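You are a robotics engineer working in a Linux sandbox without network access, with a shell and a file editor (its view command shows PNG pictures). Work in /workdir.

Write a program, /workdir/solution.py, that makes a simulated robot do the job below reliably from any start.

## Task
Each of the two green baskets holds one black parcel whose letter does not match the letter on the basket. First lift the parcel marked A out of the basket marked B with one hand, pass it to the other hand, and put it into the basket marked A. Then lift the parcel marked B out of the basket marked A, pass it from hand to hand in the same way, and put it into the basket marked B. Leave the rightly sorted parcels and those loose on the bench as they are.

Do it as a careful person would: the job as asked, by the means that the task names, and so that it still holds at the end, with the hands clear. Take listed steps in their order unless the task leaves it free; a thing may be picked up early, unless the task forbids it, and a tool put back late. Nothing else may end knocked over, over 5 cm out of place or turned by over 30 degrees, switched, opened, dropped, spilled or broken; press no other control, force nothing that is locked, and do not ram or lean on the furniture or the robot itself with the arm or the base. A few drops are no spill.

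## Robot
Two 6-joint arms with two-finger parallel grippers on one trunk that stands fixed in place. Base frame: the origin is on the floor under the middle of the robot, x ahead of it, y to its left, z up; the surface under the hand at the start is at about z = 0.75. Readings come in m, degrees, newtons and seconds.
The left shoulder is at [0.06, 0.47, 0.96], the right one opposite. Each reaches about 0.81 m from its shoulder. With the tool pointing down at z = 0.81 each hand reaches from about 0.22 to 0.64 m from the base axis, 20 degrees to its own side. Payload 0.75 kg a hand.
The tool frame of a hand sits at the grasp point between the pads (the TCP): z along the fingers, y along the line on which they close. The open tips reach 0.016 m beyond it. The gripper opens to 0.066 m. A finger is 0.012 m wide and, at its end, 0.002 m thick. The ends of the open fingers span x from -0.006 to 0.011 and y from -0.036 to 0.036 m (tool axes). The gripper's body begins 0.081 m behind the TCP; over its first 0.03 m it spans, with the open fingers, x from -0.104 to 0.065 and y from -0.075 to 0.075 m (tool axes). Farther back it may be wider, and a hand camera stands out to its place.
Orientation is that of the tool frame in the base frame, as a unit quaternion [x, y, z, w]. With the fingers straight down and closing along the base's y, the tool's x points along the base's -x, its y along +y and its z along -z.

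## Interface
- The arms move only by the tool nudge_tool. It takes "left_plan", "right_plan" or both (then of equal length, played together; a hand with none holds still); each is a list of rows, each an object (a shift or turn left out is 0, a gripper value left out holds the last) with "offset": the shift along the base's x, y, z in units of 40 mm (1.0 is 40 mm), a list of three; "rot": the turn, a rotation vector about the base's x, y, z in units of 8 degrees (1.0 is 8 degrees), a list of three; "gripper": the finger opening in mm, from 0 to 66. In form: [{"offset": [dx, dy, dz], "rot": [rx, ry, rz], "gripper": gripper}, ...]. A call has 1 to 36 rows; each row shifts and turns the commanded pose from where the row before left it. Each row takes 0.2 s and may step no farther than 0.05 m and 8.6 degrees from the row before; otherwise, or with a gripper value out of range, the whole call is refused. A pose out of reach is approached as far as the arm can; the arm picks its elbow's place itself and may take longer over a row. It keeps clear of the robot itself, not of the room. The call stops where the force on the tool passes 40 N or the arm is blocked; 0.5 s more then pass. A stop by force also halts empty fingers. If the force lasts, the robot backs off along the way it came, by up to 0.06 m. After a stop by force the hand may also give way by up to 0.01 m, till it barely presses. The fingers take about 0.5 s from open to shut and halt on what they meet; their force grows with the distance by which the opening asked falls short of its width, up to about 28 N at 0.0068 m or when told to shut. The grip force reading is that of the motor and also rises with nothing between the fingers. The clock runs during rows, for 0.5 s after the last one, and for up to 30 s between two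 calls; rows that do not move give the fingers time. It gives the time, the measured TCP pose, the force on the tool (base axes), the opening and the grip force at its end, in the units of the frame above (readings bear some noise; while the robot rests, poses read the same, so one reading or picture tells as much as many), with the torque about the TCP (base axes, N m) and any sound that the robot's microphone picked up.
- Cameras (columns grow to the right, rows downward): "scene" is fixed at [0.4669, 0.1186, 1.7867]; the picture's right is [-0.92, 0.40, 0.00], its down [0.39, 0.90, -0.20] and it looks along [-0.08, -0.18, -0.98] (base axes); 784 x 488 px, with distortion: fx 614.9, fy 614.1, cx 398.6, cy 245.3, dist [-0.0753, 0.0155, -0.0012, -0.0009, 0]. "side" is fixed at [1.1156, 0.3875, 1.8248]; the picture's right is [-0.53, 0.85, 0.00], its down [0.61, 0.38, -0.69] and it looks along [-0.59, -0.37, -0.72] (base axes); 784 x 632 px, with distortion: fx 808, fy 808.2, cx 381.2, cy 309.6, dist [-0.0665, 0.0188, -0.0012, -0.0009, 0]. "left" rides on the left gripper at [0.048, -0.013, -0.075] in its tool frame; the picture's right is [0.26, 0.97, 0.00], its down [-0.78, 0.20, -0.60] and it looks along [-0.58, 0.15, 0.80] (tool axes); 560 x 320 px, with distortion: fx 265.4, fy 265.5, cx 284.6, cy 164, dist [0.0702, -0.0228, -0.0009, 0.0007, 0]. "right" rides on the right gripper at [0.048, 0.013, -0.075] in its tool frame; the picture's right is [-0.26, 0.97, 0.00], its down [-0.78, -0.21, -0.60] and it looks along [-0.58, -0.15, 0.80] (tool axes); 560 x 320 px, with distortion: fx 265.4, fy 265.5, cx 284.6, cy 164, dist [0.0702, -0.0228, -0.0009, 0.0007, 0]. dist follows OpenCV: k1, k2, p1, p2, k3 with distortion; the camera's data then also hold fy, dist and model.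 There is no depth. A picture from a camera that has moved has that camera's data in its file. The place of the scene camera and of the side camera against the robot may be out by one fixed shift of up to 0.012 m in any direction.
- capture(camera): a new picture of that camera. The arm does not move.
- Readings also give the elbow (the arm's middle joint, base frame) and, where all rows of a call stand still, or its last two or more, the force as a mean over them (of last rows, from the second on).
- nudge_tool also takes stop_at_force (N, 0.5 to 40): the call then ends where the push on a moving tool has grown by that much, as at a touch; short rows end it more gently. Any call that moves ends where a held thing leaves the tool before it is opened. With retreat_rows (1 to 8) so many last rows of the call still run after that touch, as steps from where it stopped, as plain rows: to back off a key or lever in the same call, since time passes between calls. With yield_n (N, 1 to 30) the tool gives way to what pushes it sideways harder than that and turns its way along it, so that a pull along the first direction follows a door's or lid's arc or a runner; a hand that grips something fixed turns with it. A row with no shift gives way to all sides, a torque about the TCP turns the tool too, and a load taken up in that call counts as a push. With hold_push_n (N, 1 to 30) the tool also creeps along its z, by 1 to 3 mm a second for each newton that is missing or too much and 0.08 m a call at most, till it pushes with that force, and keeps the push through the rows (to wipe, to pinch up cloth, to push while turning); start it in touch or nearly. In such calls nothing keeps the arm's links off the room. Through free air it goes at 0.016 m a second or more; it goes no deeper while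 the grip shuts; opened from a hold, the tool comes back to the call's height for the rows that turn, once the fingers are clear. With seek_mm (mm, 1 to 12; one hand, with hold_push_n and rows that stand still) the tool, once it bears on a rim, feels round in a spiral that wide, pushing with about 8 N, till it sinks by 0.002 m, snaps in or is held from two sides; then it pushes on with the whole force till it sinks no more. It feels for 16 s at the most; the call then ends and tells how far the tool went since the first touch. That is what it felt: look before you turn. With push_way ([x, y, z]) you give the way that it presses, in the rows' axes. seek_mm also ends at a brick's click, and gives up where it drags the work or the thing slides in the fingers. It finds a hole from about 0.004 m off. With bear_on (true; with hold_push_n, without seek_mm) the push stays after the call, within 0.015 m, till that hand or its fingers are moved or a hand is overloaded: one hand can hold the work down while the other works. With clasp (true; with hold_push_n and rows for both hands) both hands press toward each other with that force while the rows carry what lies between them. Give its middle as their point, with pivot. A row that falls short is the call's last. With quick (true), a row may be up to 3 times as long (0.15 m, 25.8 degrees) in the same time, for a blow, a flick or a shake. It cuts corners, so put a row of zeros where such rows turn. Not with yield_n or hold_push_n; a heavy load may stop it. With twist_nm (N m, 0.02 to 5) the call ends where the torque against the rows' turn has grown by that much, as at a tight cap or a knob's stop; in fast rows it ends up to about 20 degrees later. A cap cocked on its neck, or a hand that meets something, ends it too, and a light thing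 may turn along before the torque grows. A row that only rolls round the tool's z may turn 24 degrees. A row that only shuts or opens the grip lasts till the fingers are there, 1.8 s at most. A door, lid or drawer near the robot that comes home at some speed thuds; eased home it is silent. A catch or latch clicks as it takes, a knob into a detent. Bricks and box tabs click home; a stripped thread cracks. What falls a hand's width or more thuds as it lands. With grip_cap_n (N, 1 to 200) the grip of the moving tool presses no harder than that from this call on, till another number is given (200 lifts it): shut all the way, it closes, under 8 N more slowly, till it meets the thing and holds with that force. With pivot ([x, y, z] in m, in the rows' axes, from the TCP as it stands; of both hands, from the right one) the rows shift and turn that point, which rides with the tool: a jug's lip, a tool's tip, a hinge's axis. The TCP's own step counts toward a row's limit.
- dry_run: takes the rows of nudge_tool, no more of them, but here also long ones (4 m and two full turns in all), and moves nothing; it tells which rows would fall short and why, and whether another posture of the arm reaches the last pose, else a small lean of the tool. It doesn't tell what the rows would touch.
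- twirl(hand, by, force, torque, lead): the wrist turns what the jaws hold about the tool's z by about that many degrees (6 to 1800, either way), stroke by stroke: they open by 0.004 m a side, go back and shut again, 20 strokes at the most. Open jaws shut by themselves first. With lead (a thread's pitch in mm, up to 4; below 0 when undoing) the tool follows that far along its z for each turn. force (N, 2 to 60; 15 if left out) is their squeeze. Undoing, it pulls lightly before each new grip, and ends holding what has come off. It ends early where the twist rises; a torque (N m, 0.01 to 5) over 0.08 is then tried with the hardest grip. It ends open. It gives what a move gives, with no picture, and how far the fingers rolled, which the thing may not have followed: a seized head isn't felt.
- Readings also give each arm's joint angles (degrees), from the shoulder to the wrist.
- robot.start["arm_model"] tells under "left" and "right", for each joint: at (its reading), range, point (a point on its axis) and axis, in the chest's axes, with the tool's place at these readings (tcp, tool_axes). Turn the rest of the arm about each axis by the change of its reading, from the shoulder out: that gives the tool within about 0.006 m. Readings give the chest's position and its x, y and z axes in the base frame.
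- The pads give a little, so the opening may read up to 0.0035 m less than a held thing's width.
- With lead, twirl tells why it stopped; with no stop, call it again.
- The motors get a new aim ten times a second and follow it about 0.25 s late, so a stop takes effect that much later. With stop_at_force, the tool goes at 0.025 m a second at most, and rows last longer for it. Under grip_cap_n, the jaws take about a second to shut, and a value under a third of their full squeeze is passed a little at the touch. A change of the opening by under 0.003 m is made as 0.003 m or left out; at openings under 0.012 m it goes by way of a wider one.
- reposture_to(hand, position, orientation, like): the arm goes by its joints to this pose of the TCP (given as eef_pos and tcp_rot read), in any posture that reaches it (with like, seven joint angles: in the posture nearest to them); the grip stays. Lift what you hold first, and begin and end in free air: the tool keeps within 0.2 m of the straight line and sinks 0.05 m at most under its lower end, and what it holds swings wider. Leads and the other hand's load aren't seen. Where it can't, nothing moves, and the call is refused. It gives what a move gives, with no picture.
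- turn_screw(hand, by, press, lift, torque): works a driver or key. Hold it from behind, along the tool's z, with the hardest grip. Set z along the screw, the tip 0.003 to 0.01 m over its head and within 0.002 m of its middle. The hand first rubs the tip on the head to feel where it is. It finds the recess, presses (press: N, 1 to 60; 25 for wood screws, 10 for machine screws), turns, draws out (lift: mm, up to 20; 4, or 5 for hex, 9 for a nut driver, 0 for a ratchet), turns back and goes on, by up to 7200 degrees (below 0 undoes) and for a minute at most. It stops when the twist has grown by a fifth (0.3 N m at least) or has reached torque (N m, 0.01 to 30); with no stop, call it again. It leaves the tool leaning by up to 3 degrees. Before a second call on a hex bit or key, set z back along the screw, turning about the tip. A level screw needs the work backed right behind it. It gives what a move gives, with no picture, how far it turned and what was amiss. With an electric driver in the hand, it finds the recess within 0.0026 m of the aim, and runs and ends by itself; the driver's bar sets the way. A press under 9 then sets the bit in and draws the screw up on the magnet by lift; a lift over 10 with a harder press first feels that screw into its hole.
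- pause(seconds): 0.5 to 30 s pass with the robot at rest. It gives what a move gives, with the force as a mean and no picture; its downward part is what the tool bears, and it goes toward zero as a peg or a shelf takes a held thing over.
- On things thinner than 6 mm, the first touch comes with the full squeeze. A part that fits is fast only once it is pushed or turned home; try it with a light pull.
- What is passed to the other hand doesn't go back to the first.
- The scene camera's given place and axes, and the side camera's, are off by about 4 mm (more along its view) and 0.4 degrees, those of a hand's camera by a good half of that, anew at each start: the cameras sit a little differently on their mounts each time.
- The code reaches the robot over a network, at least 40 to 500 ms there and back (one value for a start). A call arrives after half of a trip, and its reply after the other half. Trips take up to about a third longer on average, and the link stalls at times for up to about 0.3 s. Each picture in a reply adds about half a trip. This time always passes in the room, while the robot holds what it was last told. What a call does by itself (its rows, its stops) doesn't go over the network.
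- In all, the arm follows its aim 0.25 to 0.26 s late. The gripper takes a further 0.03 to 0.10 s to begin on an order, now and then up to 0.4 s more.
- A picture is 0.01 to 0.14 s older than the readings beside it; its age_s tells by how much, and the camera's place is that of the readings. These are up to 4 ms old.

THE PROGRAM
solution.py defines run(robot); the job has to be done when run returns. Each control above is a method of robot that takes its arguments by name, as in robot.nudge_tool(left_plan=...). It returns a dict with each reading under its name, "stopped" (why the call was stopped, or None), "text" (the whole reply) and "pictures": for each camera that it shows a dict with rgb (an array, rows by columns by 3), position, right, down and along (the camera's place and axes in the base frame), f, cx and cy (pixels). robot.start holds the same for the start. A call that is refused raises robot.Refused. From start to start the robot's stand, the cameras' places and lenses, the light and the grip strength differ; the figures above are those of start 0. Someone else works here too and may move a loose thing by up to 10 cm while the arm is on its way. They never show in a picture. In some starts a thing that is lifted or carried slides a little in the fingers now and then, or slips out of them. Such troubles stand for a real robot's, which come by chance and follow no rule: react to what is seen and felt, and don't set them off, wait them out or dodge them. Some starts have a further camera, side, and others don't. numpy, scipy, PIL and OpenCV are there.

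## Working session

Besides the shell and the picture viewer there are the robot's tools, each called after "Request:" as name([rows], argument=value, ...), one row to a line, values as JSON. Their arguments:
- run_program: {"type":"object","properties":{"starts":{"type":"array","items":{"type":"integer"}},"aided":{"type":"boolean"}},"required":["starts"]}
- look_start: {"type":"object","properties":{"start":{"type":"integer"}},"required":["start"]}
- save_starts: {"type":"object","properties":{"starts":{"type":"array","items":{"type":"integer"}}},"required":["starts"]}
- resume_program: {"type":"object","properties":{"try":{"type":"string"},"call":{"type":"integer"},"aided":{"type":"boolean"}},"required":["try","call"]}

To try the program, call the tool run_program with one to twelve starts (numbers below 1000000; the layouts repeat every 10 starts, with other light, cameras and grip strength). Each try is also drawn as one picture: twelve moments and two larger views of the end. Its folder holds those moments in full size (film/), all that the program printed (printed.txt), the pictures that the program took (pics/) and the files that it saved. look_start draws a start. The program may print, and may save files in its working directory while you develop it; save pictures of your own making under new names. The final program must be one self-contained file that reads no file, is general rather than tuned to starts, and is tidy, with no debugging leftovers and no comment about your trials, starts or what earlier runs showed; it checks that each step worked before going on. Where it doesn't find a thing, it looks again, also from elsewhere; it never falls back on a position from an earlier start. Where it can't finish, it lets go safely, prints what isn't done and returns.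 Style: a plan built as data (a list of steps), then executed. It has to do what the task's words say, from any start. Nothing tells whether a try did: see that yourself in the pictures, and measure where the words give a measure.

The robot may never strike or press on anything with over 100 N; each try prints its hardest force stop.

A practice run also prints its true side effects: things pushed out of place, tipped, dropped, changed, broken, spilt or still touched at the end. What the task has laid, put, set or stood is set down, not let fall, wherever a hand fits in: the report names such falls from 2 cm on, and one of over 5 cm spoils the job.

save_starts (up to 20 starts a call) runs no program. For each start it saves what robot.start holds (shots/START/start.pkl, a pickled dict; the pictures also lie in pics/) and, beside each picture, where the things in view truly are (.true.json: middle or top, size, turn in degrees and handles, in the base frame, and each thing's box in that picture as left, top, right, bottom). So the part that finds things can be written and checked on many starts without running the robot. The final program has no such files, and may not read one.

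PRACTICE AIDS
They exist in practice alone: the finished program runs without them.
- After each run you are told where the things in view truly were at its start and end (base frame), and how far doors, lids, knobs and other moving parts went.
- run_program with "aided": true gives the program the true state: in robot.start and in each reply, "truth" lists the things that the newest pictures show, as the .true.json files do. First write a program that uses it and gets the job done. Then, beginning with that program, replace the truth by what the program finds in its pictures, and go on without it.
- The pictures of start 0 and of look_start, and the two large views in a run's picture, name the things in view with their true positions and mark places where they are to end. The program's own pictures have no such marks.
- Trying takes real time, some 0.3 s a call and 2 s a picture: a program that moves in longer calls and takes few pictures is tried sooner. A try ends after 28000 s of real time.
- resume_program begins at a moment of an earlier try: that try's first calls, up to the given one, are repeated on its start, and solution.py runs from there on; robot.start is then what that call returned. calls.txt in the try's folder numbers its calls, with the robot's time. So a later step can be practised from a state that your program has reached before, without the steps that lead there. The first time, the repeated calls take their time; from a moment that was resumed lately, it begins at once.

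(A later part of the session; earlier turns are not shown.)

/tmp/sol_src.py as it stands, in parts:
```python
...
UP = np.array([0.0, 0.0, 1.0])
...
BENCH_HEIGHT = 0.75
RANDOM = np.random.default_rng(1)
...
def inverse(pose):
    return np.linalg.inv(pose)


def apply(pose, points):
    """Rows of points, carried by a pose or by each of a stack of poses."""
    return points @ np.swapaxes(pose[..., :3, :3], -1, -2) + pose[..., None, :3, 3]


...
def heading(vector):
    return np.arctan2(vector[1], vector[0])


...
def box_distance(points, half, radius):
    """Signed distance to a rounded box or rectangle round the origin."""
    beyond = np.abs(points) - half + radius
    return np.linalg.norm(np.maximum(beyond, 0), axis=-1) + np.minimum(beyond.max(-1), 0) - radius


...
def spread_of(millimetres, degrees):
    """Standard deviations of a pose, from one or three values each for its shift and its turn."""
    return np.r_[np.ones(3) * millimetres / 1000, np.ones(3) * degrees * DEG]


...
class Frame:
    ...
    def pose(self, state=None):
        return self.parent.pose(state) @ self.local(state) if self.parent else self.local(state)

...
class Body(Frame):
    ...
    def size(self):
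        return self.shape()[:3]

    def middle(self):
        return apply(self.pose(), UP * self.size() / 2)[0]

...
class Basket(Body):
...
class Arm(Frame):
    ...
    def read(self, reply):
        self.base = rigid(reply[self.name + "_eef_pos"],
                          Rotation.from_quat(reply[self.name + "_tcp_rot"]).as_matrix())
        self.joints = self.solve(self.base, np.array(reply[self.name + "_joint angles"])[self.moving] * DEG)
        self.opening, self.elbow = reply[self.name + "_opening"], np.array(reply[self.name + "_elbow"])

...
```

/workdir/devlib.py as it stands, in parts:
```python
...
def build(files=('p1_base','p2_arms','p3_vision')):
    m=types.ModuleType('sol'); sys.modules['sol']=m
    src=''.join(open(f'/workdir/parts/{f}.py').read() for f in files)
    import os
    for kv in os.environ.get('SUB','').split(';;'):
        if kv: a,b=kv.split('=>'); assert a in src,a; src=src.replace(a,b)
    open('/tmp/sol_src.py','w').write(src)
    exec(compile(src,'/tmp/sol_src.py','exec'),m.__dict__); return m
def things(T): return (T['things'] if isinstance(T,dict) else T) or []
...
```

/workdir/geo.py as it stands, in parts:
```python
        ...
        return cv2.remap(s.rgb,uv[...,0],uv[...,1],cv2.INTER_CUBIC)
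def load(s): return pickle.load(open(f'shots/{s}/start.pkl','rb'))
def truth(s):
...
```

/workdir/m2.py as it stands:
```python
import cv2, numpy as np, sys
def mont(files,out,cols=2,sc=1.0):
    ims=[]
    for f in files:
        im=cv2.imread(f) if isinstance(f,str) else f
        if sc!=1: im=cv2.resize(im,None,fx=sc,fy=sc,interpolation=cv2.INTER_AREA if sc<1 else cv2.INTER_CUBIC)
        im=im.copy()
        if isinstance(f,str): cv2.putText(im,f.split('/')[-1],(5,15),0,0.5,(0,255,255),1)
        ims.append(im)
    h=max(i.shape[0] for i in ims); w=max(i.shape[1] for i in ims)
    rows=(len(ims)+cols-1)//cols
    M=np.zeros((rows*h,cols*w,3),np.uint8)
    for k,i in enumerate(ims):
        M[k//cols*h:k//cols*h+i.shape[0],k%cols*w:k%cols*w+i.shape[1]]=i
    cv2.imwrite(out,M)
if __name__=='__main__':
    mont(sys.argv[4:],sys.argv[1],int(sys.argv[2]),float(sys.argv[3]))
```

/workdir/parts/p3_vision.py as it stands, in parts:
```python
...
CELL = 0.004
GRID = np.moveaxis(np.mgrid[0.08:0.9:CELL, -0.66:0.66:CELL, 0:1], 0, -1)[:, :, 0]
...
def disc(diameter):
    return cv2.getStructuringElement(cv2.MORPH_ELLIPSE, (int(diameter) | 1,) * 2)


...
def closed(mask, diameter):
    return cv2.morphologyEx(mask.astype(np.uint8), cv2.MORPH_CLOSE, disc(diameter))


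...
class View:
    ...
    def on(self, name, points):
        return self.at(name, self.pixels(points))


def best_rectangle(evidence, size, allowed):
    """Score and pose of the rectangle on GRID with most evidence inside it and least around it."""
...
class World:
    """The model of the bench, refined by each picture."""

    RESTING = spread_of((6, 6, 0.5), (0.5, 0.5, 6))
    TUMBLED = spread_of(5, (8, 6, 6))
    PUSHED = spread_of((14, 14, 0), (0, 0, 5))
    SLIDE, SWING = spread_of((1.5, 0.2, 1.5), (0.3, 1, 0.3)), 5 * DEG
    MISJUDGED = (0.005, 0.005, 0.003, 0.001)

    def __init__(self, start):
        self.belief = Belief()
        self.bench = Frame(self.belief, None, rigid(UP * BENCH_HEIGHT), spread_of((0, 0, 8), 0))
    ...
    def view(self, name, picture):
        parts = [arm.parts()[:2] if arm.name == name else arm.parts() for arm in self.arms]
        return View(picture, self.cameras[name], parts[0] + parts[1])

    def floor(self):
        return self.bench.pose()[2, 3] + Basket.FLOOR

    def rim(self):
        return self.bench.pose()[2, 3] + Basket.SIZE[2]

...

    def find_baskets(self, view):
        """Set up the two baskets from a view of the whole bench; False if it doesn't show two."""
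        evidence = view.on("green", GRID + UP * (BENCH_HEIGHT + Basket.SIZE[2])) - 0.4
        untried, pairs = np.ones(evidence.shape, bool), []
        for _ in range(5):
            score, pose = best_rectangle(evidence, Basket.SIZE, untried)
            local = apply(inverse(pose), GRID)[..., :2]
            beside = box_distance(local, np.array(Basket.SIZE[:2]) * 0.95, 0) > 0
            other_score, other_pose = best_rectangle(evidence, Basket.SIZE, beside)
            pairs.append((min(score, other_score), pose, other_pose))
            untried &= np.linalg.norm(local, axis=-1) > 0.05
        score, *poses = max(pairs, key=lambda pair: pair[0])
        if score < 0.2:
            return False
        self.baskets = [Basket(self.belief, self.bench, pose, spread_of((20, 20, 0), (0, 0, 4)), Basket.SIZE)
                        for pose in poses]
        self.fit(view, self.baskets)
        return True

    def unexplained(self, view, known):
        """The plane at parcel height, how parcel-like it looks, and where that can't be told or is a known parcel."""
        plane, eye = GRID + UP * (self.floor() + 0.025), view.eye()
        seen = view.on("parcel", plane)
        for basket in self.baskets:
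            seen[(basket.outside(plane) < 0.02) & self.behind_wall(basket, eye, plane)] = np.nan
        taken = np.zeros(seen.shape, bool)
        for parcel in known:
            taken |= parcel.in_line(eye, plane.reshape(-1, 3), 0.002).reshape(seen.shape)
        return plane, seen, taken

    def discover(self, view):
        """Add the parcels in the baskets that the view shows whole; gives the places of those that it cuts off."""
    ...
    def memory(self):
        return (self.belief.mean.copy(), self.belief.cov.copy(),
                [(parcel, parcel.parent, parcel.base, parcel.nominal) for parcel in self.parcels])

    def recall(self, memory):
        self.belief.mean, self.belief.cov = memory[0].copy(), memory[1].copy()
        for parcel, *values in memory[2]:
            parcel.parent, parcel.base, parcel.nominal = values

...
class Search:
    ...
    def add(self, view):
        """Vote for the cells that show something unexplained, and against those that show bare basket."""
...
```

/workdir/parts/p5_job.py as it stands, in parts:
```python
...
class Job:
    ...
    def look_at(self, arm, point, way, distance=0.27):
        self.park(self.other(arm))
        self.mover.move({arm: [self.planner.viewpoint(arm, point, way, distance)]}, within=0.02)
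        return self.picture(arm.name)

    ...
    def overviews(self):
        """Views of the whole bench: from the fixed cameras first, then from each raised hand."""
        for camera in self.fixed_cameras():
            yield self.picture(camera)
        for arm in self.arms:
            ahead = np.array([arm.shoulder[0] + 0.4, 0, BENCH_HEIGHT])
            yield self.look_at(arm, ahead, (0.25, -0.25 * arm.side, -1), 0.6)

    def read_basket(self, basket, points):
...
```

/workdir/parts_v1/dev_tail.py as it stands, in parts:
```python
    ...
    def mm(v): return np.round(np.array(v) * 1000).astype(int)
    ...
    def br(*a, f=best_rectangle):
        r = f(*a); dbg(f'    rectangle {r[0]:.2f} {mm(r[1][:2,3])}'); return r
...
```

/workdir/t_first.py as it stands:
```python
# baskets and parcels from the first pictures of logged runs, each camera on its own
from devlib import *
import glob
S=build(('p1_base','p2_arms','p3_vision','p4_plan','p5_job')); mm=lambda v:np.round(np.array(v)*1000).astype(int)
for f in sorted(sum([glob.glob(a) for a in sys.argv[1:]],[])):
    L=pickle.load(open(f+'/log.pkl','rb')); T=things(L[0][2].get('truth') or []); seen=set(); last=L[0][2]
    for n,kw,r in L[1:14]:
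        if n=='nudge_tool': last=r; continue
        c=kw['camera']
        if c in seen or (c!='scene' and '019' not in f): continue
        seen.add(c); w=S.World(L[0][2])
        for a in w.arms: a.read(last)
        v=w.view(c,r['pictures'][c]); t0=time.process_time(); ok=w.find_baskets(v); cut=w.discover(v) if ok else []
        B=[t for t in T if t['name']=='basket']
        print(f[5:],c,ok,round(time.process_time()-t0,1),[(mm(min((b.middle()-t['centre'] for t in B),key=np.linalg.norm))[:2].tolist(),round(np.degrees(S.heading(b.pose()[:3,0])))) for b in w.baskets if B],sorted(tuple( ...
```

```bash
cd /workdir && cat devlib.py | head -60; ls runs | grep 01[89]; python t_first.py 'runs/019*'; python - <<'E'
import pickle,cv2,numpy as np,glob
ims=[]
for f in sorted(glob.glob('runs/019*')):
    L=pickle.load(open(f+'/log.pkl','rb'))
    for n,kw,r in L[1:14]:
        if n=='capture':
            c=kw['camera']; im=r['pictures'][c]['rgb'][...,::-1]; print(f,c,im.shape)
            if c!='scene': ims.append(cv2.resize(im,(480,320)))
ims=ims[:9]
while len(ims)%3: ims.append(ims[0]*0)
cv2.imwrite('view/fb.png',np.vstack([np.hstack(ims[i:i+3]) for i in range(0,len(ims),3)]))
E
```

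```text
import pickle, sys, types, numpy as np, cv2, time
from m2 import mont
def build(files=('p1_base','p2_arms','p3_vision')):
    m=types.ModuleType('sol'); sys.modules['sol']=m
    src=''.join(open(f'/workdir/parts/{f}.py').read() for f in files)
    import os
    for kv in os.environ.get('SUB','').split(';;'):
        if kv: a,b=kv.split('=>'); assert a in src,a; src=src.replace(a,b)
    open('/tmp/sol_src.py','w').write(src)
    exec(compile(src,'/tmp/sol_src.py','exec'),m.__dict__); return m
def things(T): return (T['things'] if isinstance(T,dict) else T) or []
def overlay(S,w,view,rgb,text=''):
    im=rgb[...,::-1].copy(); im[np.isnan(view.maps['green'])]//=2; im[np.isnan(view.maps['green']),2]+=30
    for o in w.outlines(view,w.baskets+w.parcels):
        for p in o.pixels: cv2.circle(im,tuple(int(round(x)) for x in p),1,(0,255,255) if o.body in w.parcels else (255,0,255),-1)
    cv2.putText(im,text,(5,15),0,0.5,(255,255,0),1)
    return im
def report(S,w,T):
    out=[]
    for b in w.baskets+w.parcels:
        c=b.middle(); c2=[t for t in T if 'size' in t and (t['name']=='basket')==(b in w.baskets)]
        t=min(c2,key=lambda t:np.linalg.norm(c-t['centre']))
        yaw=np.degrees(S.heading(b.pose()[:3,0]))-t['yaw']+(90 if b in w.baskets else 0)
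        out.append(f"{t['name'][:13]:13s} d{np.round((c-t['centre'])*1000).astype(int)} yaw{(yaw+90)%180-90:5.1f} size{np.round(b.shape()*1000).astype(int)} A{b.looks_like_a:5.2f}")
    return '\n'.join(out)
def crop(im,w=None,view=None):
    if im.shape[0]==320: return im
    c=view.pixels(np.mean([b.middle() for b in w.baskets],0)[None])[0]
    x=int(np.clip(c[0]-245,0,im.shape[1]-490)); y=int(np.clip(c[1]-165,0,im.shape[0]-330))
    return im[y:y+320,x:x+490]
def replay(S,f,each):
    L=pickle.load(open(f+'/log.pkl','rb')); w=S.World(L[0][2]); T={}
    for n,kw,r in L:
        for t in things(r.get('truth') or []): T.setdefault((t['name'],round(t['centre'][1],1)),t)
    for n,kw,r in L[1:]:
        if n=='nudge_tool':
            for a in w.arms:
                if a.name+'_plan' in kw: a.aim=(a.joints,a.slack); a.arrive(r)
                else: a.read(r)
        elif n=='capture':
            c=kw['camera']; each(w,c,w.view(c,r['pictures'][c]),r['pictures'][c]['rgb'])
    return w,list(T.values())
018_start120
018_start121
019_start120
019_start121
019_start120 scene True 2.5 [([9, -2], 0), ([9, 4], 0)] [(71, 59), (103, 48), (108, 46), (108, 60), (125, 68)] 0
019_start120 side True 2.3 [([37, -10], 0), ([68, -46], -90)] [(104, 106), (109, 52)] 1
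019_start120 left False 2.0 [] [] 0
019_start120 right False 2.0 [] [] 0
019_start121 scene True 2.4 [([-7, 13], 0), ([-8, 8], 0)] [(106, 46), (108, 44), (109, 61), (126, 67)] 0
019_start121 side True 2.3 [([-31, -20], -85), ([-1, 11], 0)] [(107, 49)] 3
019_start121 left False 2.0 [] [] 0
019_start121 right True 2.3 [([-7, -1], -1), ([-9, 15], -74)] [(73, 58), (103, 46), (125, 71)] 2
runs/019_start120 scene (488, 784, 3)
runs/019_start120 side (632, 784, 3)
runs/019_start120 left (320, 560, 3)
runs/019_start120 right (320, 560, 3)
runs/019_start121 scene (488, 784, 3)
runs/019_start121 side (632, 784, 3)
runs/019_start121 left (320, 560, 3)
runs/019_start121 right (320, 560, 3)
```

View /workdir/view/fb.png

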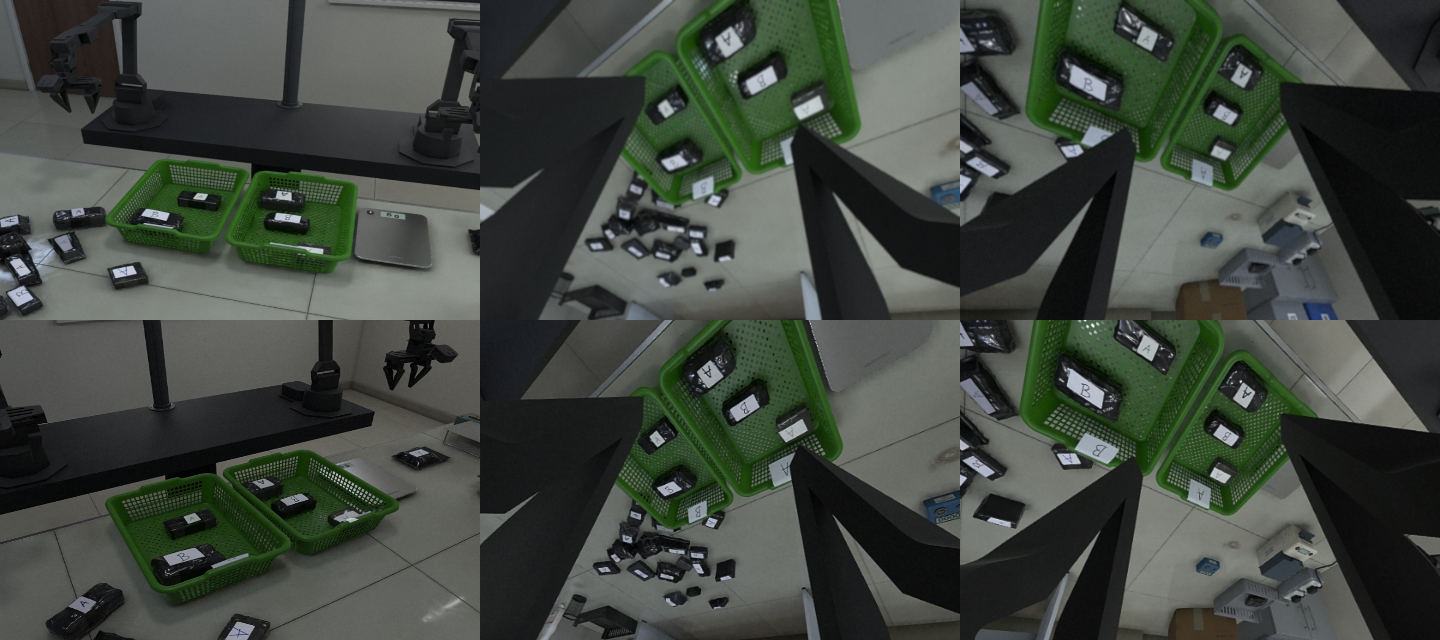

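```bash
cd /workdir && cp -r parts parts_v2 && python - <<'E'
p='parts/p3_vision.py'; s=open(p).read()
old=s[s.index('        evidence = view.on("green", GRID + UP * (BENCH_HEIGHT + Basket.SIZE[2])) - 0.4\n'):s.index('        untried, pairs')]
new='''        rims, floors = (view.on("green", GRID + UP * height) for height in (self.rim(), self.floor()))
        green = closed(~(rims < 0.4), 0.08 / CELL) & cv2.dilate(closed(~(floors < 0.4), 0.08 / CELL), disc(0.06 / CELL))
        evidence = np.where(np.isnan(rims), 0, green - 0.5)
'''
s=s.replace(old,new); open(p,'w').write(s)
E
cat > t_first.py <<'E'
# baskets and parcels from the first pictures of logged runs, each camera on its own
from devlib import *
import glob
S=build(('p1_base','p2_arms','p3_vision','p4_plan','p5_job')); mm=lambda v:np.round(np.array(v)*1000).astype(int)
fit=S.World.fit; M=[]
def f2(w,v,b):
    r=fit(w,v,b); M.append(r); return r
S.World.fit=f2
SC=[]; br=S.best_rectangle
def b2(*a):
    r=br(*a); SC.append(round(float(r[0]),2)); return r
S.best_rectangle=b2
for f in sorted(sum([glob.glob(a) for a in sys.argv[1:]],[])):
    L=pickle.load(open(f+'/log.pkl','rb')); T=things(L[0][2].get('truth') or []); seen=set(); last=L[0][2]
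    for n,kw,r in L[1:14]:
        if n=='nudge_tool': last=r; continue
        c=kw['camera']
        if c in seen or (c!='scene' and '019' not in f): continue
        seen.add(c); w=S.World(L[0][2]); M.clear(); SC.clear()
        for a in w.arms: a.read(last)
        v=w.view(c,r['pictures'][c]); t0=time.process_time(); ok=w.find_baskets(v); cut=w.discover(v) if ok else []
        B=[t for t in T if t['name']=='basket']
        print(f[5:],c,ok,round(time.process_time()-t0,1),max(zip(SC[::2],SC[1::2]),key=min),[round(float(x),2) for x in M[0].values()] if M else '',[(mm(min((b.middle()-t['centre'] for t in B),key=np.linalg.norm) if B else b.middle())[:2].tolist(),round(np.degrees(S.heading(b.pose()[:3,0])))) for b in w.baskets],sorted(tuple(mm(p.size()[:2]).tolist()) for p in w.parcels),len(cut))
E
python t_first.py 'runs/019*' 'runs/020*'
```

```text
019_start120 scene True 2.5 (0.61, 0.61) [1.0, 1.0] [([9, -2], 0), ([9, 4], 0)] [(71, 59), (103, 48), (108, 46), (108, 60), (125, 68)] 0
019_start120 side True 2.4 (0.6, 0.46) [0.94, 0.92] [([15, -6], -1), ([14, -6], 0)] [(105, 93), (109, 80), (110, 53)] 1
019_start120 left True 2.4 (0.36, 0.3) [0.2, 0.51] [([-66, -83], 49), ([70, -26], -81)] [(109, 46), (113, 65), (149, 72)] 0
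019_start120 right True 2.5 (0.43, 0.32) [0.88, 0.46] [([6, -32], -1), ([4, -27], -71)] [(73, 58), (101, 45), (110, 46), (127, 71)] 1
019_start121 scene True 2.5 (0.58, 0.43) [1.0, 0.76] [([-10, 12], 0), ([-49, -25], -89)] [(106, 46), (108, 44), (110, 61), (126, 67)] 0
019_start121 side True 2.4 (0.59, 0.58) [0.88, 0.92] [([-3, 5], 0), ([-3, 4], 0)] [(108, 50)] 4
019_start121 left True 2.5 (0.39, 0.34) [0.32, 0.82] [([-23, -60], 33), ([56, -7], -84)] [(72, 46), (109, 48), (110, 66), (148, 72)] 0
019_start121 right True 2.5 (0.42, 0.31) [0.92, 0.13] [([-5, -3], -2), ([31, 8], -41)] [(72, 58), (104, 47), (110, 43), (126, 72)] 1
020_start200 scene True 2.6 (0.61, 0.51) [1.0, 1.0] [([491, -152], -1), ([493, 124], 0)] [(73, 59), (102, 48), (108, 46), (110, 60), (129, 68)] 0
020_start201 scene True 2.6 (0.61, 0.53) [1.0, 1.0] [([479, -195], 0), ([479, 81], 0)] [(58, 72), (105, 47), (108, 44), (109, 59), (121, 68)] 0
020_start202 scene True 2.6 (0.58, 0.58) [1.0, 1.0] [([425, -154], 0), ([426, 122], 0)] [(59, 70), (103, 47), (108, 60), (109, 44), (125, 69)] 0
020_start203 scene True 2.6 (0.6, 0.51) [1.0, 1.0] [([494, -135], -1), ([495, 142], 0)] [(58, 72), (105, 47), (108, 45), (109, 58), (125, 67)] 0
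020_start204 scene True 2.6 (0.61, 0.51) [1.0, 1.0] [([474, -197], 0), ([475, 79], 0)] [(59, 72), (106, 48), (107, 44), (109, 59), (122, 68)] 0
020_start205 scene True 2.6 (0.6, 0.59) [1.0, 1.0] [([433, 134], 0), ([432, -143], 0)] [(74, 59), (102, 49), (109, 46), (109, 60), (124, 69)] 0
```

```bash
cd /workdir && python - <<'E'
p='parts/p3_vision.py'; s=open(p).read()
old=s[s.index('    def find_baskets(self, view):'):s.index('    def unexplained(self')]
new='''    def find_baskets(self, view):
        """Set up the two baskets from a view of the whole bench; False unless it shows two whose outlines match."""
        greens = [view.on("green", GRID + UP * height) for height in (self.rim(), self.floor())]
        rims, floors = (closed(~(green < 0.4), 0.1 / CELL) for green in greens)
        evidence = np.where(np.isnan(greens[0]), 0, (rims & cv2.dilate(floors, disc(0.06 / CELL))) - 0.5)
        untried = np.ones(evidence.shape, bool)
        for _ in range(4):
            first = best_rectangle(evidence, Basket.SIZE, untried)[1]
            local = apply(inverse(first), GRID)[..., :2]
            beside = box_distance(local, np.array(Basket.SIZE[:2]) / 2, 0) > 0
            second = best_rectangle(np.where(beside, evidence, -0.5), Basket.SIZE, beside)[1]
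            self.baskets = [Basket(self.belief, self.bench, pose, self.GLIMPSED, Basket.SIZE) for pose in (first, second)]
            before, matches = self.memory(), self.fit(view, self.baskets)
            if min(matches.get(basket, 0) for basket in self.baskets) > 0.8:
                return True
            self.recall(before)
            untried &= np.linalg.norm(local, axis=-1) > 0.04
        self.baskets = []
        return False

'''
s=s.replace(old,new).replace('''    RESTING = spread_of((6, 6''','''    GLIMPSED = spread_of((20, 20, 0), (0, 0, 4))
    RESTING = spread_of((6, 6''')
open(p,'w').write(s)
E
sed -i 's/max(zip(SC\[::2\],SC\[1::2\]),key=min),\[round(float(x),2) for x in M\[0\].values()\] if M else ..,/[[round(float(x),2) for x in m.values()] for m in M if any(isinstance(k,S.Basket) for k in m)],/' t_first.py
python t_first.py 'runs/019*' 'runs/020*'
```

```text
019_start120 scene True 0.9 [[1.0, 1.0]] [([9, -2], 0), ([9, 5], 0)] [(71, 59), (104, 48), (108, 46), (108, 60), (125, 68)] 0
019_start120 side True 0.8 [[0.93, 0.92]] [([16, -7], -1), ([14, -7], 0)] [(105, 96), (109, 80), (110, 53)] 1
019_start120 left False 2.2 [[0.65, 0.95], [0.64, 0.96], [0.56, 0.0], [0.32, 0.77]] [] [] 0
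019_start120 right False 2.3 [[0.54, 0.18], [0.63, 0.07], [0.66, 0.28], [0.21, 0.18]] [] [] 0
019_start121 scene True 0.9 [[1.0, 1.0]] [([-8, 11], 0), ([-9, 5], 0)] [(106, 46), (108, 44), (109, 61), (126, 67)] 0
019_start121 side True 0.7 [[0.88, 0.92]] [([-3, 5], 0), ([-3, 4], 0)] [(107, 50)] 4
019_start121 left False 2.2 [[0.79, 0.91], [0.83, 0.11], [0.17, 0.19], [0.58, 0.0]] [] [] 0
019_start121 right True 1.5 [[0.61, 0.33], [0.89, 0.97]] [([-4, -4], -1), ([-9, 5], -2)] [(72, 58), (103, 46), (110, 43), (125, 71)] 1
020_start200 scene True 1.0 [[1.0, 1.0]] [([491, -152], -1), ([493, 123], 0)] [(73, 60), (103, 48), (108, 46), (110, 60), (128, 68)] 0
020_start201 scene True 1.0 [[1.0, 1.0]] [([478, -196], 0), ([479, 80], 0)] [(58, 71), (105, 47), (108, 44), (109, 59), (121, 68)] 0
020_start202 scene True 1.0 [[1.0, 1.0]] [([425, -155], 0), ([426, 121], 0)] [(59, 71), (103, 47), (108, 59), (109, 44), (125, 69)] 0
020_start203 scene True 1.0 [[1.0, 1.0]] [([494, -136], -1), ([495, 140], 0)] [(58, 71), (105, 47), (108, 45), (109, 58), (125, 67)] 0
020_start204 scene True 1.0 [[1.0, 1.0]] [([474, -198], 0), ([475, 78], 0)] [(59, 72), (106, 48), (107, 44), (110, 59), (122, 68)] 0
020_start205 scene True 1.0 [[1.0, 1.0]] [([433, 134], 0), ([432, -142], 0)] [(73, 59), (102, 48), (109, 46), (109, 60), (124, 69)] 0
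```

```bash
cd /workdir && python - <<'E'
p='parts/p3_vision.py'; s=open(p).read()
s=s.replace('''        untried = np.ones(evidence.shape, bool)
        for _ in range(4):''','''        untried, before = np.ones(evidence.shape, bool), self.memory()
        for _ in range(4):''')
s=s.replace('''            self.baskets = [Basket(self.belief, self.bench, pose, self.GLIMPSED, Basket.SIZE) for pose in (first, second)]
            before, matches = self.memory(), self.fit(view, self.baskets)
''','''            self.baskets = [Basket(self.belief, self.bench, one, self.GLIMPSED, Basket.SIZE) for one in (first, second)]
            matches = self.fit(view, self.baskets)
''')
open(p,'w').write(s)
p='parts/p5_job.py'; s=open(p).read()
s=s.replace('''            yield self.look_at(arm, ahead, (0.25, -0.25 * arm.side, -1), 0.6)
''','''            yield self.look_at(arm, ahead, RANDOM.normal((0.2, -0.2 * arm.side, -1), 0.1), 0.6)
''')
open(p,'w').write(s)
E
cat parts/dev_fault.py; python t_first.py 'runs/01[0-7]*' | cut -c1-200; ls shots | head -3; ls shots/0
```

```text
# ================= dev only: fault injection
import zlib
FAULT_KINDS = None
_run2 = run
def run(robot):
    rng = np.random.default_rng(zlib.crc32(robot.start['pictures']['scene']['rgb'].tobytes()) + FAULT_SEED)
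    todo = {L: FAULT_KINDS[rng.integers(len(FAULT_KINDS))] for L in 'AB'}
    dbg('FAULTS', todo); state = {'step': None, 'n': 0}
    for name in ('lift_out', 'hand_over', 'set_down', 'confirm', 'recover'):
        def mk(f, name):
            def g(self, letter, *a, **k):
                state.update(step=name, letter=letter, n=0, job=self); return f(self, letter, *a, **k)
            return g
        setattr(Job, name, mk(getattr(Job, name), name))
    line_up = Job.line_up
    def lu(self, arm, transfer, *a):
        if todo.get(state['letter']) == 'never': pass
        return line_up(self, arm, transfer, *a)
    if ('blind',) in FAULT_KINDS:
        fb = World.find_baskets; World.find_baskets = lambda w, view: bool(view.frame.parent) and fb(w, view)
        sv = Job.survey; first = []
        def survey(self):
            sv(self)
            if not first: first.append(1); raise Trouble('injected: survey again')
        Job.survey = survey
    take = Job.take
    def tk(self, arm, parcel):
        if todo.get(state['letter']) == ('refuse',) and parcel.parent in self.arms:
            todo[state['letter']] = None; self.mover.grip(arm, 0); self.mover.grip(arm, FULL_OPENING); dbg('  INJECT refusal'); return False
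        return take(self, arm, parcel)
    Job.take = tk
    call = Mover.call
    def faulty(self, plans, moving=()):
        job = state.get('job'); kind = job and todo.get(state['letter'])
        if kind:
            p = job.transfers[state['letter']].parcel; arm = p.parent
            if arm in moving and state['step'] == kind[0]:
                state['n'] += 1
                if state['n'] == kind[1]:
                    rows = plans[arm]; m = max(1, int(round(len(rows) * rng.uniform(*kind[2])))); todo[state['letter']] = None
                    rows = rows[:m] + [dict(r) for r in rows[m:m + 2]]; rows[min(m, len(rows) - 1)]['gripper'] = min(66, arm.opening * 1000 + rng.uniform(3, 9))
                    self.robot.nudge_tool(**{arm.name + '_plan': rows + [{}] * 2})
                    reply = self.robot.nudge_tool(**{arm.name + '_plan': [{'gripper': 0}] * 2}); reply = dict(reply, stopped='injected: the held thing left the tool')
                    for a in self.arms: a.arrive(reply) if a in moving else a.read(reply)
                    dbg('  INJECT drop at', np.round(arm.base[:3, 3], 3), [(t['name'][:12], t['centre'], t['yaw'], t['tilt']) for t in _tr(reply.get('truth')) if t['name'].startswith('11 by 5')])
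                    return reply['stopped']
        return call(self, plans, moving)
    Mover.call = faulty
    _run2(robot)
010_start0 scene True 0.9 [[1.0, 1.0]] [([11, 12], 0), ([9, 7], 1)] [(73, 59), (105, 46), (106, 48), (109, 61), (124, 68)] 0
010_start1 scene True 1.0 [[1.0, 1.0]] [([-5, -6], 0), ([-5, 0], 0)] [(71, 58), (104, 46), (107, 58), (108, 44), (124, 66)] 0
011_start2 scene True 1.0 [[1.0, 1.0]] [([0, 2], 0), ([0, -4], 0)] [(74, 57), (103, 46), (106, 47), (109, 61), (129, 67)] 0
011_start3 scene True 0.9 [[1.0, 1.0]] [([7, 10], -1), ([8, 4], 0)] [(75, 58), (105, 46), (105, 47), (109, 61), (128, 68)] 0
011_start5 scene True 0.9 [[1.0, 1.0]] [([4, -8], 0), ([3, -13], 0)] [(71, 58), (105, 46), (108, 42), (108, 60), (125, 67)] 0
011_start6 scene True 0.9 [[1.0, 1.0]] [([1, 12], -1), ([3, 6], 0)] [(72, 58), (105, 47), (108, 45), (108, 59), (121, 68)] 0
012_start10 scene True 0.9 [[1.0, 1.0]] [([-7, -2], 0), ([-7, -7], 0)] [(71, 58), (105, 47), (108, 44), (109, 60), (123, 69)] 0
012_start11 scene True 0.9 [[1.0, 1.0]] [([-3, 11], 0), ([-2, 5], 0)] [(72, 59), (104, 47), (107, 45), (108, 60), (128, 68)] 0
012_start12 scene True 0.8 [[1.0, 1.0]] [([-3, 3], 0), ([-2, -4], 0)] [(106, 47), (108, 44), (109, 61), (129, 67)] 1
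012_start13 scene True 0.9 [[1.0, 1.0]] [([0, -4], 0), ([1, 3], 0)] [(73, 56), (105, 46), (106, 46), (110, 62), (124, 68)] 0
012_start4 scene True 0.9 [[1.0, 1.0]] [([7, 2], 0), ([6, -4], 0)] [(57, 72), (105, 46), (107, 44), (109, 62), (122, 65)] 0
012_start7 scene True 0.9 [[1.0, 1.0]] [([-8, 7], 0), ([-9, 2], 0)] [(75, 59), (105, 47), (106, 49), (109, 61), (130, 68)] 0
012_start8 scene True 0.9 [[1.0, 1.0]] [([18, 1], 0), ([18, 6], 0)] [(71, 59), (104, 49), (108, 47), (109, 60), (124, 68)] 0
012_start9 scene True 0.9 [[1.0, 1.0]] [([-5, -3], -1), ([-4, -10], 0)] [(68, 59), (102, 47), (108, 44), (124, 69)] 1
013_start100 scene True 0.9 [[1.0, 1.0]] [([11, 1], 0), ([11, -4], 0)] [(70, 59), (104, 47), (108, 59), (109, 44), (124, 69)] 0
013_start101 scene True 0.9 [[1.0, 1.0]] [([-11, -11], 0), ([-8, -4], 0)] [(73, 59), (104, 47), (110, 43), (125, 69)] 1
013_start102 scene True 0.9 [[1.0, 1.0]] [([7, 3], 0), ([9, 8], 0)] [(69, 59), (104, 48), (108, 44), (108, 59), (124, 68)] 0
013_start103 scene True 1.0 [[1.0, 1.0]] [([-5, 10], 0), ([-4, 5], 0)] [(71, 59), (105, 49), (106, 47), (109, 61), (124, 69)] 0
013_start104 scene True 1.0 [[1.0, 1.0]] [([3, -5], 0), ([3, -11], 0)] [(67, 58), (103, 46), (106, 58), (108, 44), (126, 68)] 0
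014_start105 scene True 1.0 [[1.0, 1.0]] [([3, -2], 0), ([4, -8], 0)] [(69, 59), (104, 48), (107, 59), (108, 45), (125, 68)] 0
014_start106 scene True 1.0 [[1.0, 1.0]] [([6, -2], 0), ([6, 4], 0)] [(72, 57), (103, 46), (108, 43), (110, 62), (125, 68)] 0
014_start107 scene True 0.9 [[1.0, 1.0]] [([5, 5], 0), ([6, -1], 0)] [(71, 59), (105, 48), (106, 47), (109, 60), (124, 68)] 0
014_start108 scene True 0.9 [[1.0, 1.0]] [([-10, 1], 0), ([-9, -5], 0)] [(73, 60), (105, 48), (106, 46), (109, 61), (129, 67)] 0
014_start109 scene True 0.9 [[1.0, 1.0]] [([7, -8], 0), ([8, -14], 0)] [(67, 58), (103, 47), (108, 44), (125, 69)] 1
014_start110 scene True 0.9 [[1.0, 1.0]] [([-14, 7], 0), ([-13, 12], 0)] [(76, 59), (105, 46), (105, 48), (107, 61), (126, 68)] 0
015_start105 scene True 0.9 [[1.0, 1.0]] [([3, -2], 0), ([4, -8], 0)] [(69, 59), (104, 48), (107, 59), (108, 45), (125, 68)] 0
015_start106 scene True 1.0 [[1.0, 1.0]] [([6, -2], 0), ([6, 4], 0)] [(72, 57), (103, 46), (108, 43), (110, 62), (126, 68)] 0
015_start107 scene True 1.0 [[1.0, 1.0]] [([5, 5], 0), ([6, -1], 0)] [(71, 59), (105, 48), (106, 47), (109, 60), (124, 68)] 0
015_start108 scene True 0.9 [[1.0, 1.0]] [([-10, 1], 0), ([-9, -5], 0)] [(73, 60), (105, 48), (106, 46), (109, 61), (129, 67)] 0
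016_start111 scene True 1.0 [[1.0, 1.0]] [([-12, 6], 0), ([-12, 10], 0)] [(76, 59), (104, 48), (108, 46), (108, 63), (129, 69)] 0
016_start112 scene True 0.9 [[1.0, 1.0]] [([3, 0], 0), ([3, -6], 0)] [(105, 47), (108, 44), (109, 63), (124, 67)] 1
016_start113 scene True 0.9 [[1.0, 1.0]] [([-5, 20], 0), ([-3, 21], 0)] [(75, 58), (104, 47), (106, 61), (108, 46), (130, 68)] 0
016_start114 scene True 0.9 [[1.0, 1.0]] [([6, -11], 0), ([6, -5], 0)] [(59, 71), (103, 48), (108, 60), (109, 46), (125, 69)] 0
016_start115 scene True 0.9 [[1.0, 1.0]] [([8, -4], 0), ([8, -10], 0)] [(67, 58), (103, 47), (103, 58), (107, 45), (124, 69)] 0
016_start117 scene True 0.9 [[1.0, 1.0]] [([-13, -5], 0), ([-11, 1], 0)] [(73, 59), (105, 46), (107, 45), (110, 63), (124, 68)] 0
017_start112 scene True 0.8 [[1.0, 1.0]] [([2, 0], 0), ([2, -6], 0)] [(105, 47), (108, 44), (109, 62), (124, 67)] 1
017_start118 scene False 2.1 [[1.0, 0.72], [0.66, 1.0], [0.62, 1.0], [0.72, 1.0]] [] [] 0
017_start119 scene True 0.9 [[1.0, 1.0]] [([-6, -7], 0), ([-7, -2], 0)] [(72, 58), (104, 48), (109, 46), (110, 62), (125, 68)] 0
0
1
10
pics
start.pkl
```

```bash
cd /workdir && cat > t_shots.py <<'E'
from devlib import *
import glob, json
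S=build(('p1_base','p2_arms','p3_vision','p4_plan','p5_job')); mm=lambda v:np.round(np.array(v)*1000).astype(int)
fit=S.World.fit; M=[]
def f2(w,v,b):
    r=fit(w,v,b); M.append(r); return r
S.World.fit=f2
for f in sorted(glob.glob('shots/*/start.pkl')):
    st=pickle.load(open(f,'rb')); out=[f.split('/')[1]]
    for c in ('scene','side'):
        if c not in st['pictures']: continue
        w=S.World(st); M.clear(); ok=w.find_baskets(w.view(c,st['pictures'][c]))
        out+= [c,ok,[[round(float(x),2) for x in m.values()] for m in M],[(mm(b.middle())[:2].tolist(),round(np.degrees(S.heading(b.pose()[:3,0])))) for b in w.baskets]]
    print(*out)
E
python t_shots.py | cut -c1-220
```

```text
0 scene True [[1.0, 1.0]] [([492, -141], 0), ([491, 134], 0)] side True [[0.98, 0.98]] [([481, -138], 0), ([482, 143], 0)]
1 scene True [[1.0, 1.0]] [([471, 75], 0), ([472, -200], 0)] side True [[1.0, 1.0]] [([483, -195], 0), ([482, 85], 0)]
10 scene True [[0.71, 1.0], [1.0, 1.0]] [([473, -155], 0), ([473, 121], 0)] side True [[1.0, 0.97]] [([479, -144], 0), ([479, 127], 0)]
1020 scene True [[0.96, 1.0]] [([481, -138], 0), ([481, 137], 0)] side True [[0.99, 1.0]] [([487, -154], 0), ([487, 115], 0)]
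10919 scene True [[1.0, 1.0]] [([481, -151], 0), ([481, 123], 0)] side True [[1.0, 0.97]] [([491, -142], -1), ([492, 135], 0)]
11 scene True [[1.0, 1.0]] [([476, -191], 0), ([476, 84], 0)] side True [[0.89, 0.92]] [([477, 84], 0), ([478, -196], 0)]
12 scene True [[1.0, 1.0]] [([425, -150], 0), ([425, 124], 0)] side True [[0.94, 1.0]] [([422, -152], 0), ([422, 107], 1)]
123450 scene True [[0.73, 0.96], [0.71, 1.0], [1.0, 0.73], [0.97, 1.0]] [([489, -155], 0), ([488, 121], 0)] side True [[0.89, 0.94]] [([487, -148], 0), ([486, 120], -1)]
13 scene True [[1.0, 0.74], [0.75, 1.0], [0.64, 1.0], [1.0, 1.0]] [([484, 126], 0), ([483, -149], 0)] side True [[0.88, 0.88]] [([484, 114], 0), ([483, -165], 0)]
14 scene False [[0.68, 1.0], [0.95, 0.44], [0.42, 0.0], [0.45, 0.45]] [] side True [[1.0, 0.95]] [([478, 53], 0), ([477, -212], 0)]
15 scene False [[0.52, 0.74], [1.0, 0.6], [0.69, 0.27], [1.0, 0.35]] [] side True [[0.86, 0.81]] [([425, -161], 0), ([427, 116], -1)]
16 scene True [[0.77, 1.0], [1.0, 1.0]] [([474, -152], 0), ([472, 124], 1)] side True [[0.97, 0.91]] [([487, -154], 0), ([486, 125], 0)]
17 scene True [[0.78, 0.92], [1.0, 0.95]] [([488, 73], 0), ([488, -202], 0)] side True [[0.96, 1.0]] [([480, 78], 0), ([481, -185], 0)]
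18 scene True [[0.61, 0.35], [1.0, 1.0]] [([427, 112], 0), ([427, -164], 0)] side True [[1.0, 1.0]] [([439, -149], -1), ([439, 127], 0)]
19 scene True [[0.72, 1.0], [0.72, 1.0], [1.0, 0.73], [1.0, 1.0]] [([484, 118], 1), ([486, -158], 0)] side True [[1.0, 0.97]] [([485, 119], 0), ([485, -157], 0)]
2 scene False [[1.0, 0.75], [0.57, 0.44], [0.65, 0.45], [0.5, 0.32]] [] side True [[1.0, 1.0]] [([442, -143], -1), ([442, 135], 0)]
2131 scene True [[1.0, 0.74], [0.61, 1.0], [0.74, 1.0], [1.0, 1.0]] [([495, 93], 0), ([493, -186], 0)] side True [[1.0, 0.94]] [([487, 71], 0), ([488, -196], 0)]
234561 scene True [[1.0, 1.0]] [([486, -215], 0), ([485, 60], 0)] side True [[0.96, 0.85]] [([477, -204], 0), ([477, 76], 0)]
3 scene False [[1.0, 0.72], [1.0, 0.27], [0.6, 0.4], [0.43, 0.27]] [] side True [[1.0, 0.97]] [([486, -124], -1), ([486, 137], 0)]
3242 scene True [[0.83, 0.71], [1.0, 0.85]] [([423, 131], 0), ([460, -112], -90)] side True [[0.86, 0.85]] [([419, -144], 0), ([420, 137], 0)]
345672 scene True [[0.93, 0.97]] [([458, 83], -90), ([421, -165], 0)] side True [[0.92, 1.0]] [([425, -156], 0), ([425, 121], 0)]
4 scene True [[1.0, 1.0]] [([484, -198], 0), ([482, 77], 0)] side True [[0.98, 0.96]] [([482, 82], 0), ([480, -196], -1)]
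4353 scene True [[1.0, 1.0]] [([488, 127], 0), ([487, -147], 0)] side True [[1.0, 1.0]] [([488, -153], 0), ([487, 120], 1)]
456783 scene False [[0.72, 1.0], [0.73, 1.0], [1.0, 0.73], [1.0, 0.74]] [] side True [[0.99, 1.0]] [([482, 132], 0), ([484, -138], 1)]
5 scene True [[1.0, 1.0]] [([432, -159], 0), ([431, 117], 0)] side True [[0.86, 0.84]] [([424, -148], 0), ([426, 133], 0)]
5464 scene True [[1.0, 1.0]] [([492, -204], 0), ([493, 70], 0)] side True [[0.85, 0.86]] [([482, -205], 0), ([482, 74], -1)]
567894 scene True [[1.0, 1.0]] [([488, 80], 0), ([488, -194], 0)] side True [[1.0, 0.94]] [([487, -184], 0), ([486, 86], 0)]
6 scene True [[0.7, 0.45], [1.0, 1.0]] [([487, -140], -1), ([489, 135], 0)] side True [[1.0, 1.0]] [([489, -150], 0), ([490, 123], 0)]
6575 scene True [[0.68, 1.0], [1.0, 1.0]] [([439, -152], -1), ([441, 124], -1)] side True [[0.91, 0.91]] [([435, -159], -1), ([435, 122], 0)]
678905 scene True [[1.0, 1.0]] [([431, -151], 0), ([432, 124], 0)] side True [[1.0, 1.0]] [([437, -151], -1), ([437, 128], 0)]
7 scene True [[1.0, 0.76], [0.68, 1.0], [1.0, 1.0]] [([472, -174], 0), ([471, 101], 0)] side True [[0.9, 0.92]] [([471, 77], 0), ([471, -202], 0)]
7686 scene True [[0.71, 1.0], [1.0, 1.0]] [([480, -158], 0), ([482, 118], 0)] side True [[0.94, 0.93]] [([484, 122], 0), ([484, -155], 0)]
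789016 scene False [[0.65, 0.29], [0.62, 0.4], [0.46, 0.02], [0.64, 0.32]] [] side True [[0.96, 0.97]] [([480, -165], 0), ([481, 114], 0)]
8 scene True [[0.76, 1.0], [0.75, 1.0], [1.0, 0.75], [1.0, 1.0]] [([450, 130], 0), ([450, -146], 0)] side True [[1.0, 1.0]] [([445, -133], -1), ([445, 141], 0)]
8797 scene True [[0.72, 1.0], [0.99, 1.0]] [([478, -204], 0), ([480, 71], -1)] side True [[1.0, 0.96]] [([487, 65], 1), ([488, -210], 0)]
890127 scene True [[1.0, 1.0]] [([482, -208], 0), ([482, 67], 0)] side True [[0.97, 0.92]] [([486, -205], 0), ([485, 73], 0)]
9 scene True [[1.0, 1.0]] [([475, 122], 0), ([474, -153], -1)] side True [[1.0, 1.0]] [([484, -138], 0), ([483, 138], 0)]
901238 scene True [[0.99, 1.0]] [([450, -151], 0), ([451, 125], 0)] side True [[0.95, 0.88]] [([439, -156], -1), ([440, 128], 0)]
9808 scene False [[0.72, 0.34], [1.0, 0.52], [0.59, 0.66], [0.73, 1.0]] [] side True [[0.99, 1.0]] [([432, 137], 0), ([432, -141], 0)]
999999 scene True [[1.0, 1.0]] [([477, 143], 0), ([477, -134], -1)] side True [[1.0, 1.0]] [([486, 114], 0), ([486, -161], 0)]
```

```bash
cd /workdir && cat > t_ev.py <<'E'
from devlib import *
S=build(('p1_base','p2_arms','p3_vision','p4_plan','p5_job')); br=S.best_rectangle; ims=[]
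def b2(ev,size,al):
    r=br(ev,size,al); im=cv2.cvtColor(np.uint8(np.clip(np.nan_to_num(ev)+.6,0,1.2)*200),cv2.COLOR_GRAY2BGR)
    c=S.apply(r[1],np.array([(1,1,0),(1,-1,0),(-1,-1,0),(-1,1,0)])*np.array(size)/2)[:,:2]
    cv2.polylines(im,[np.int32(((c-S.GRID[0,0,:2])/S.CELL)[:,::-1])],True,(0,0,255)); cv2.putText(im,'%.2f'%r[0],(3,15),0,.5,(0,255,255)); ims.append(im); return r
S.best_rectangle=b2
L=pickle.load(open('runs/017_start118/log.pkl','rb')); w=S.World(L[0][2]); last=L[0][2]
for n,kw,r in L[1:]:
    if n=='capture': break
    last=r
for a in w.arms: a.read(last)
w.find_baskets(w.view('scene',r['pictures']['scene'])); out=ims[:4]
for s in ('3242','456783'):
    ims.clear(); st=pickle.load(open(f'shots/{s}/start.pkl','rb')); w=S.World(st); w.find_baskets(w.view('scene',st['pictures']['scene'])); out+=(ims*2)[:4]
cv2.imwrite('view/ev.png',np.vstack([np.hstack(out[i:i+4]) for i in range(0,12,4)]))
E
python t_ev.py
```

```text
(no output)
```

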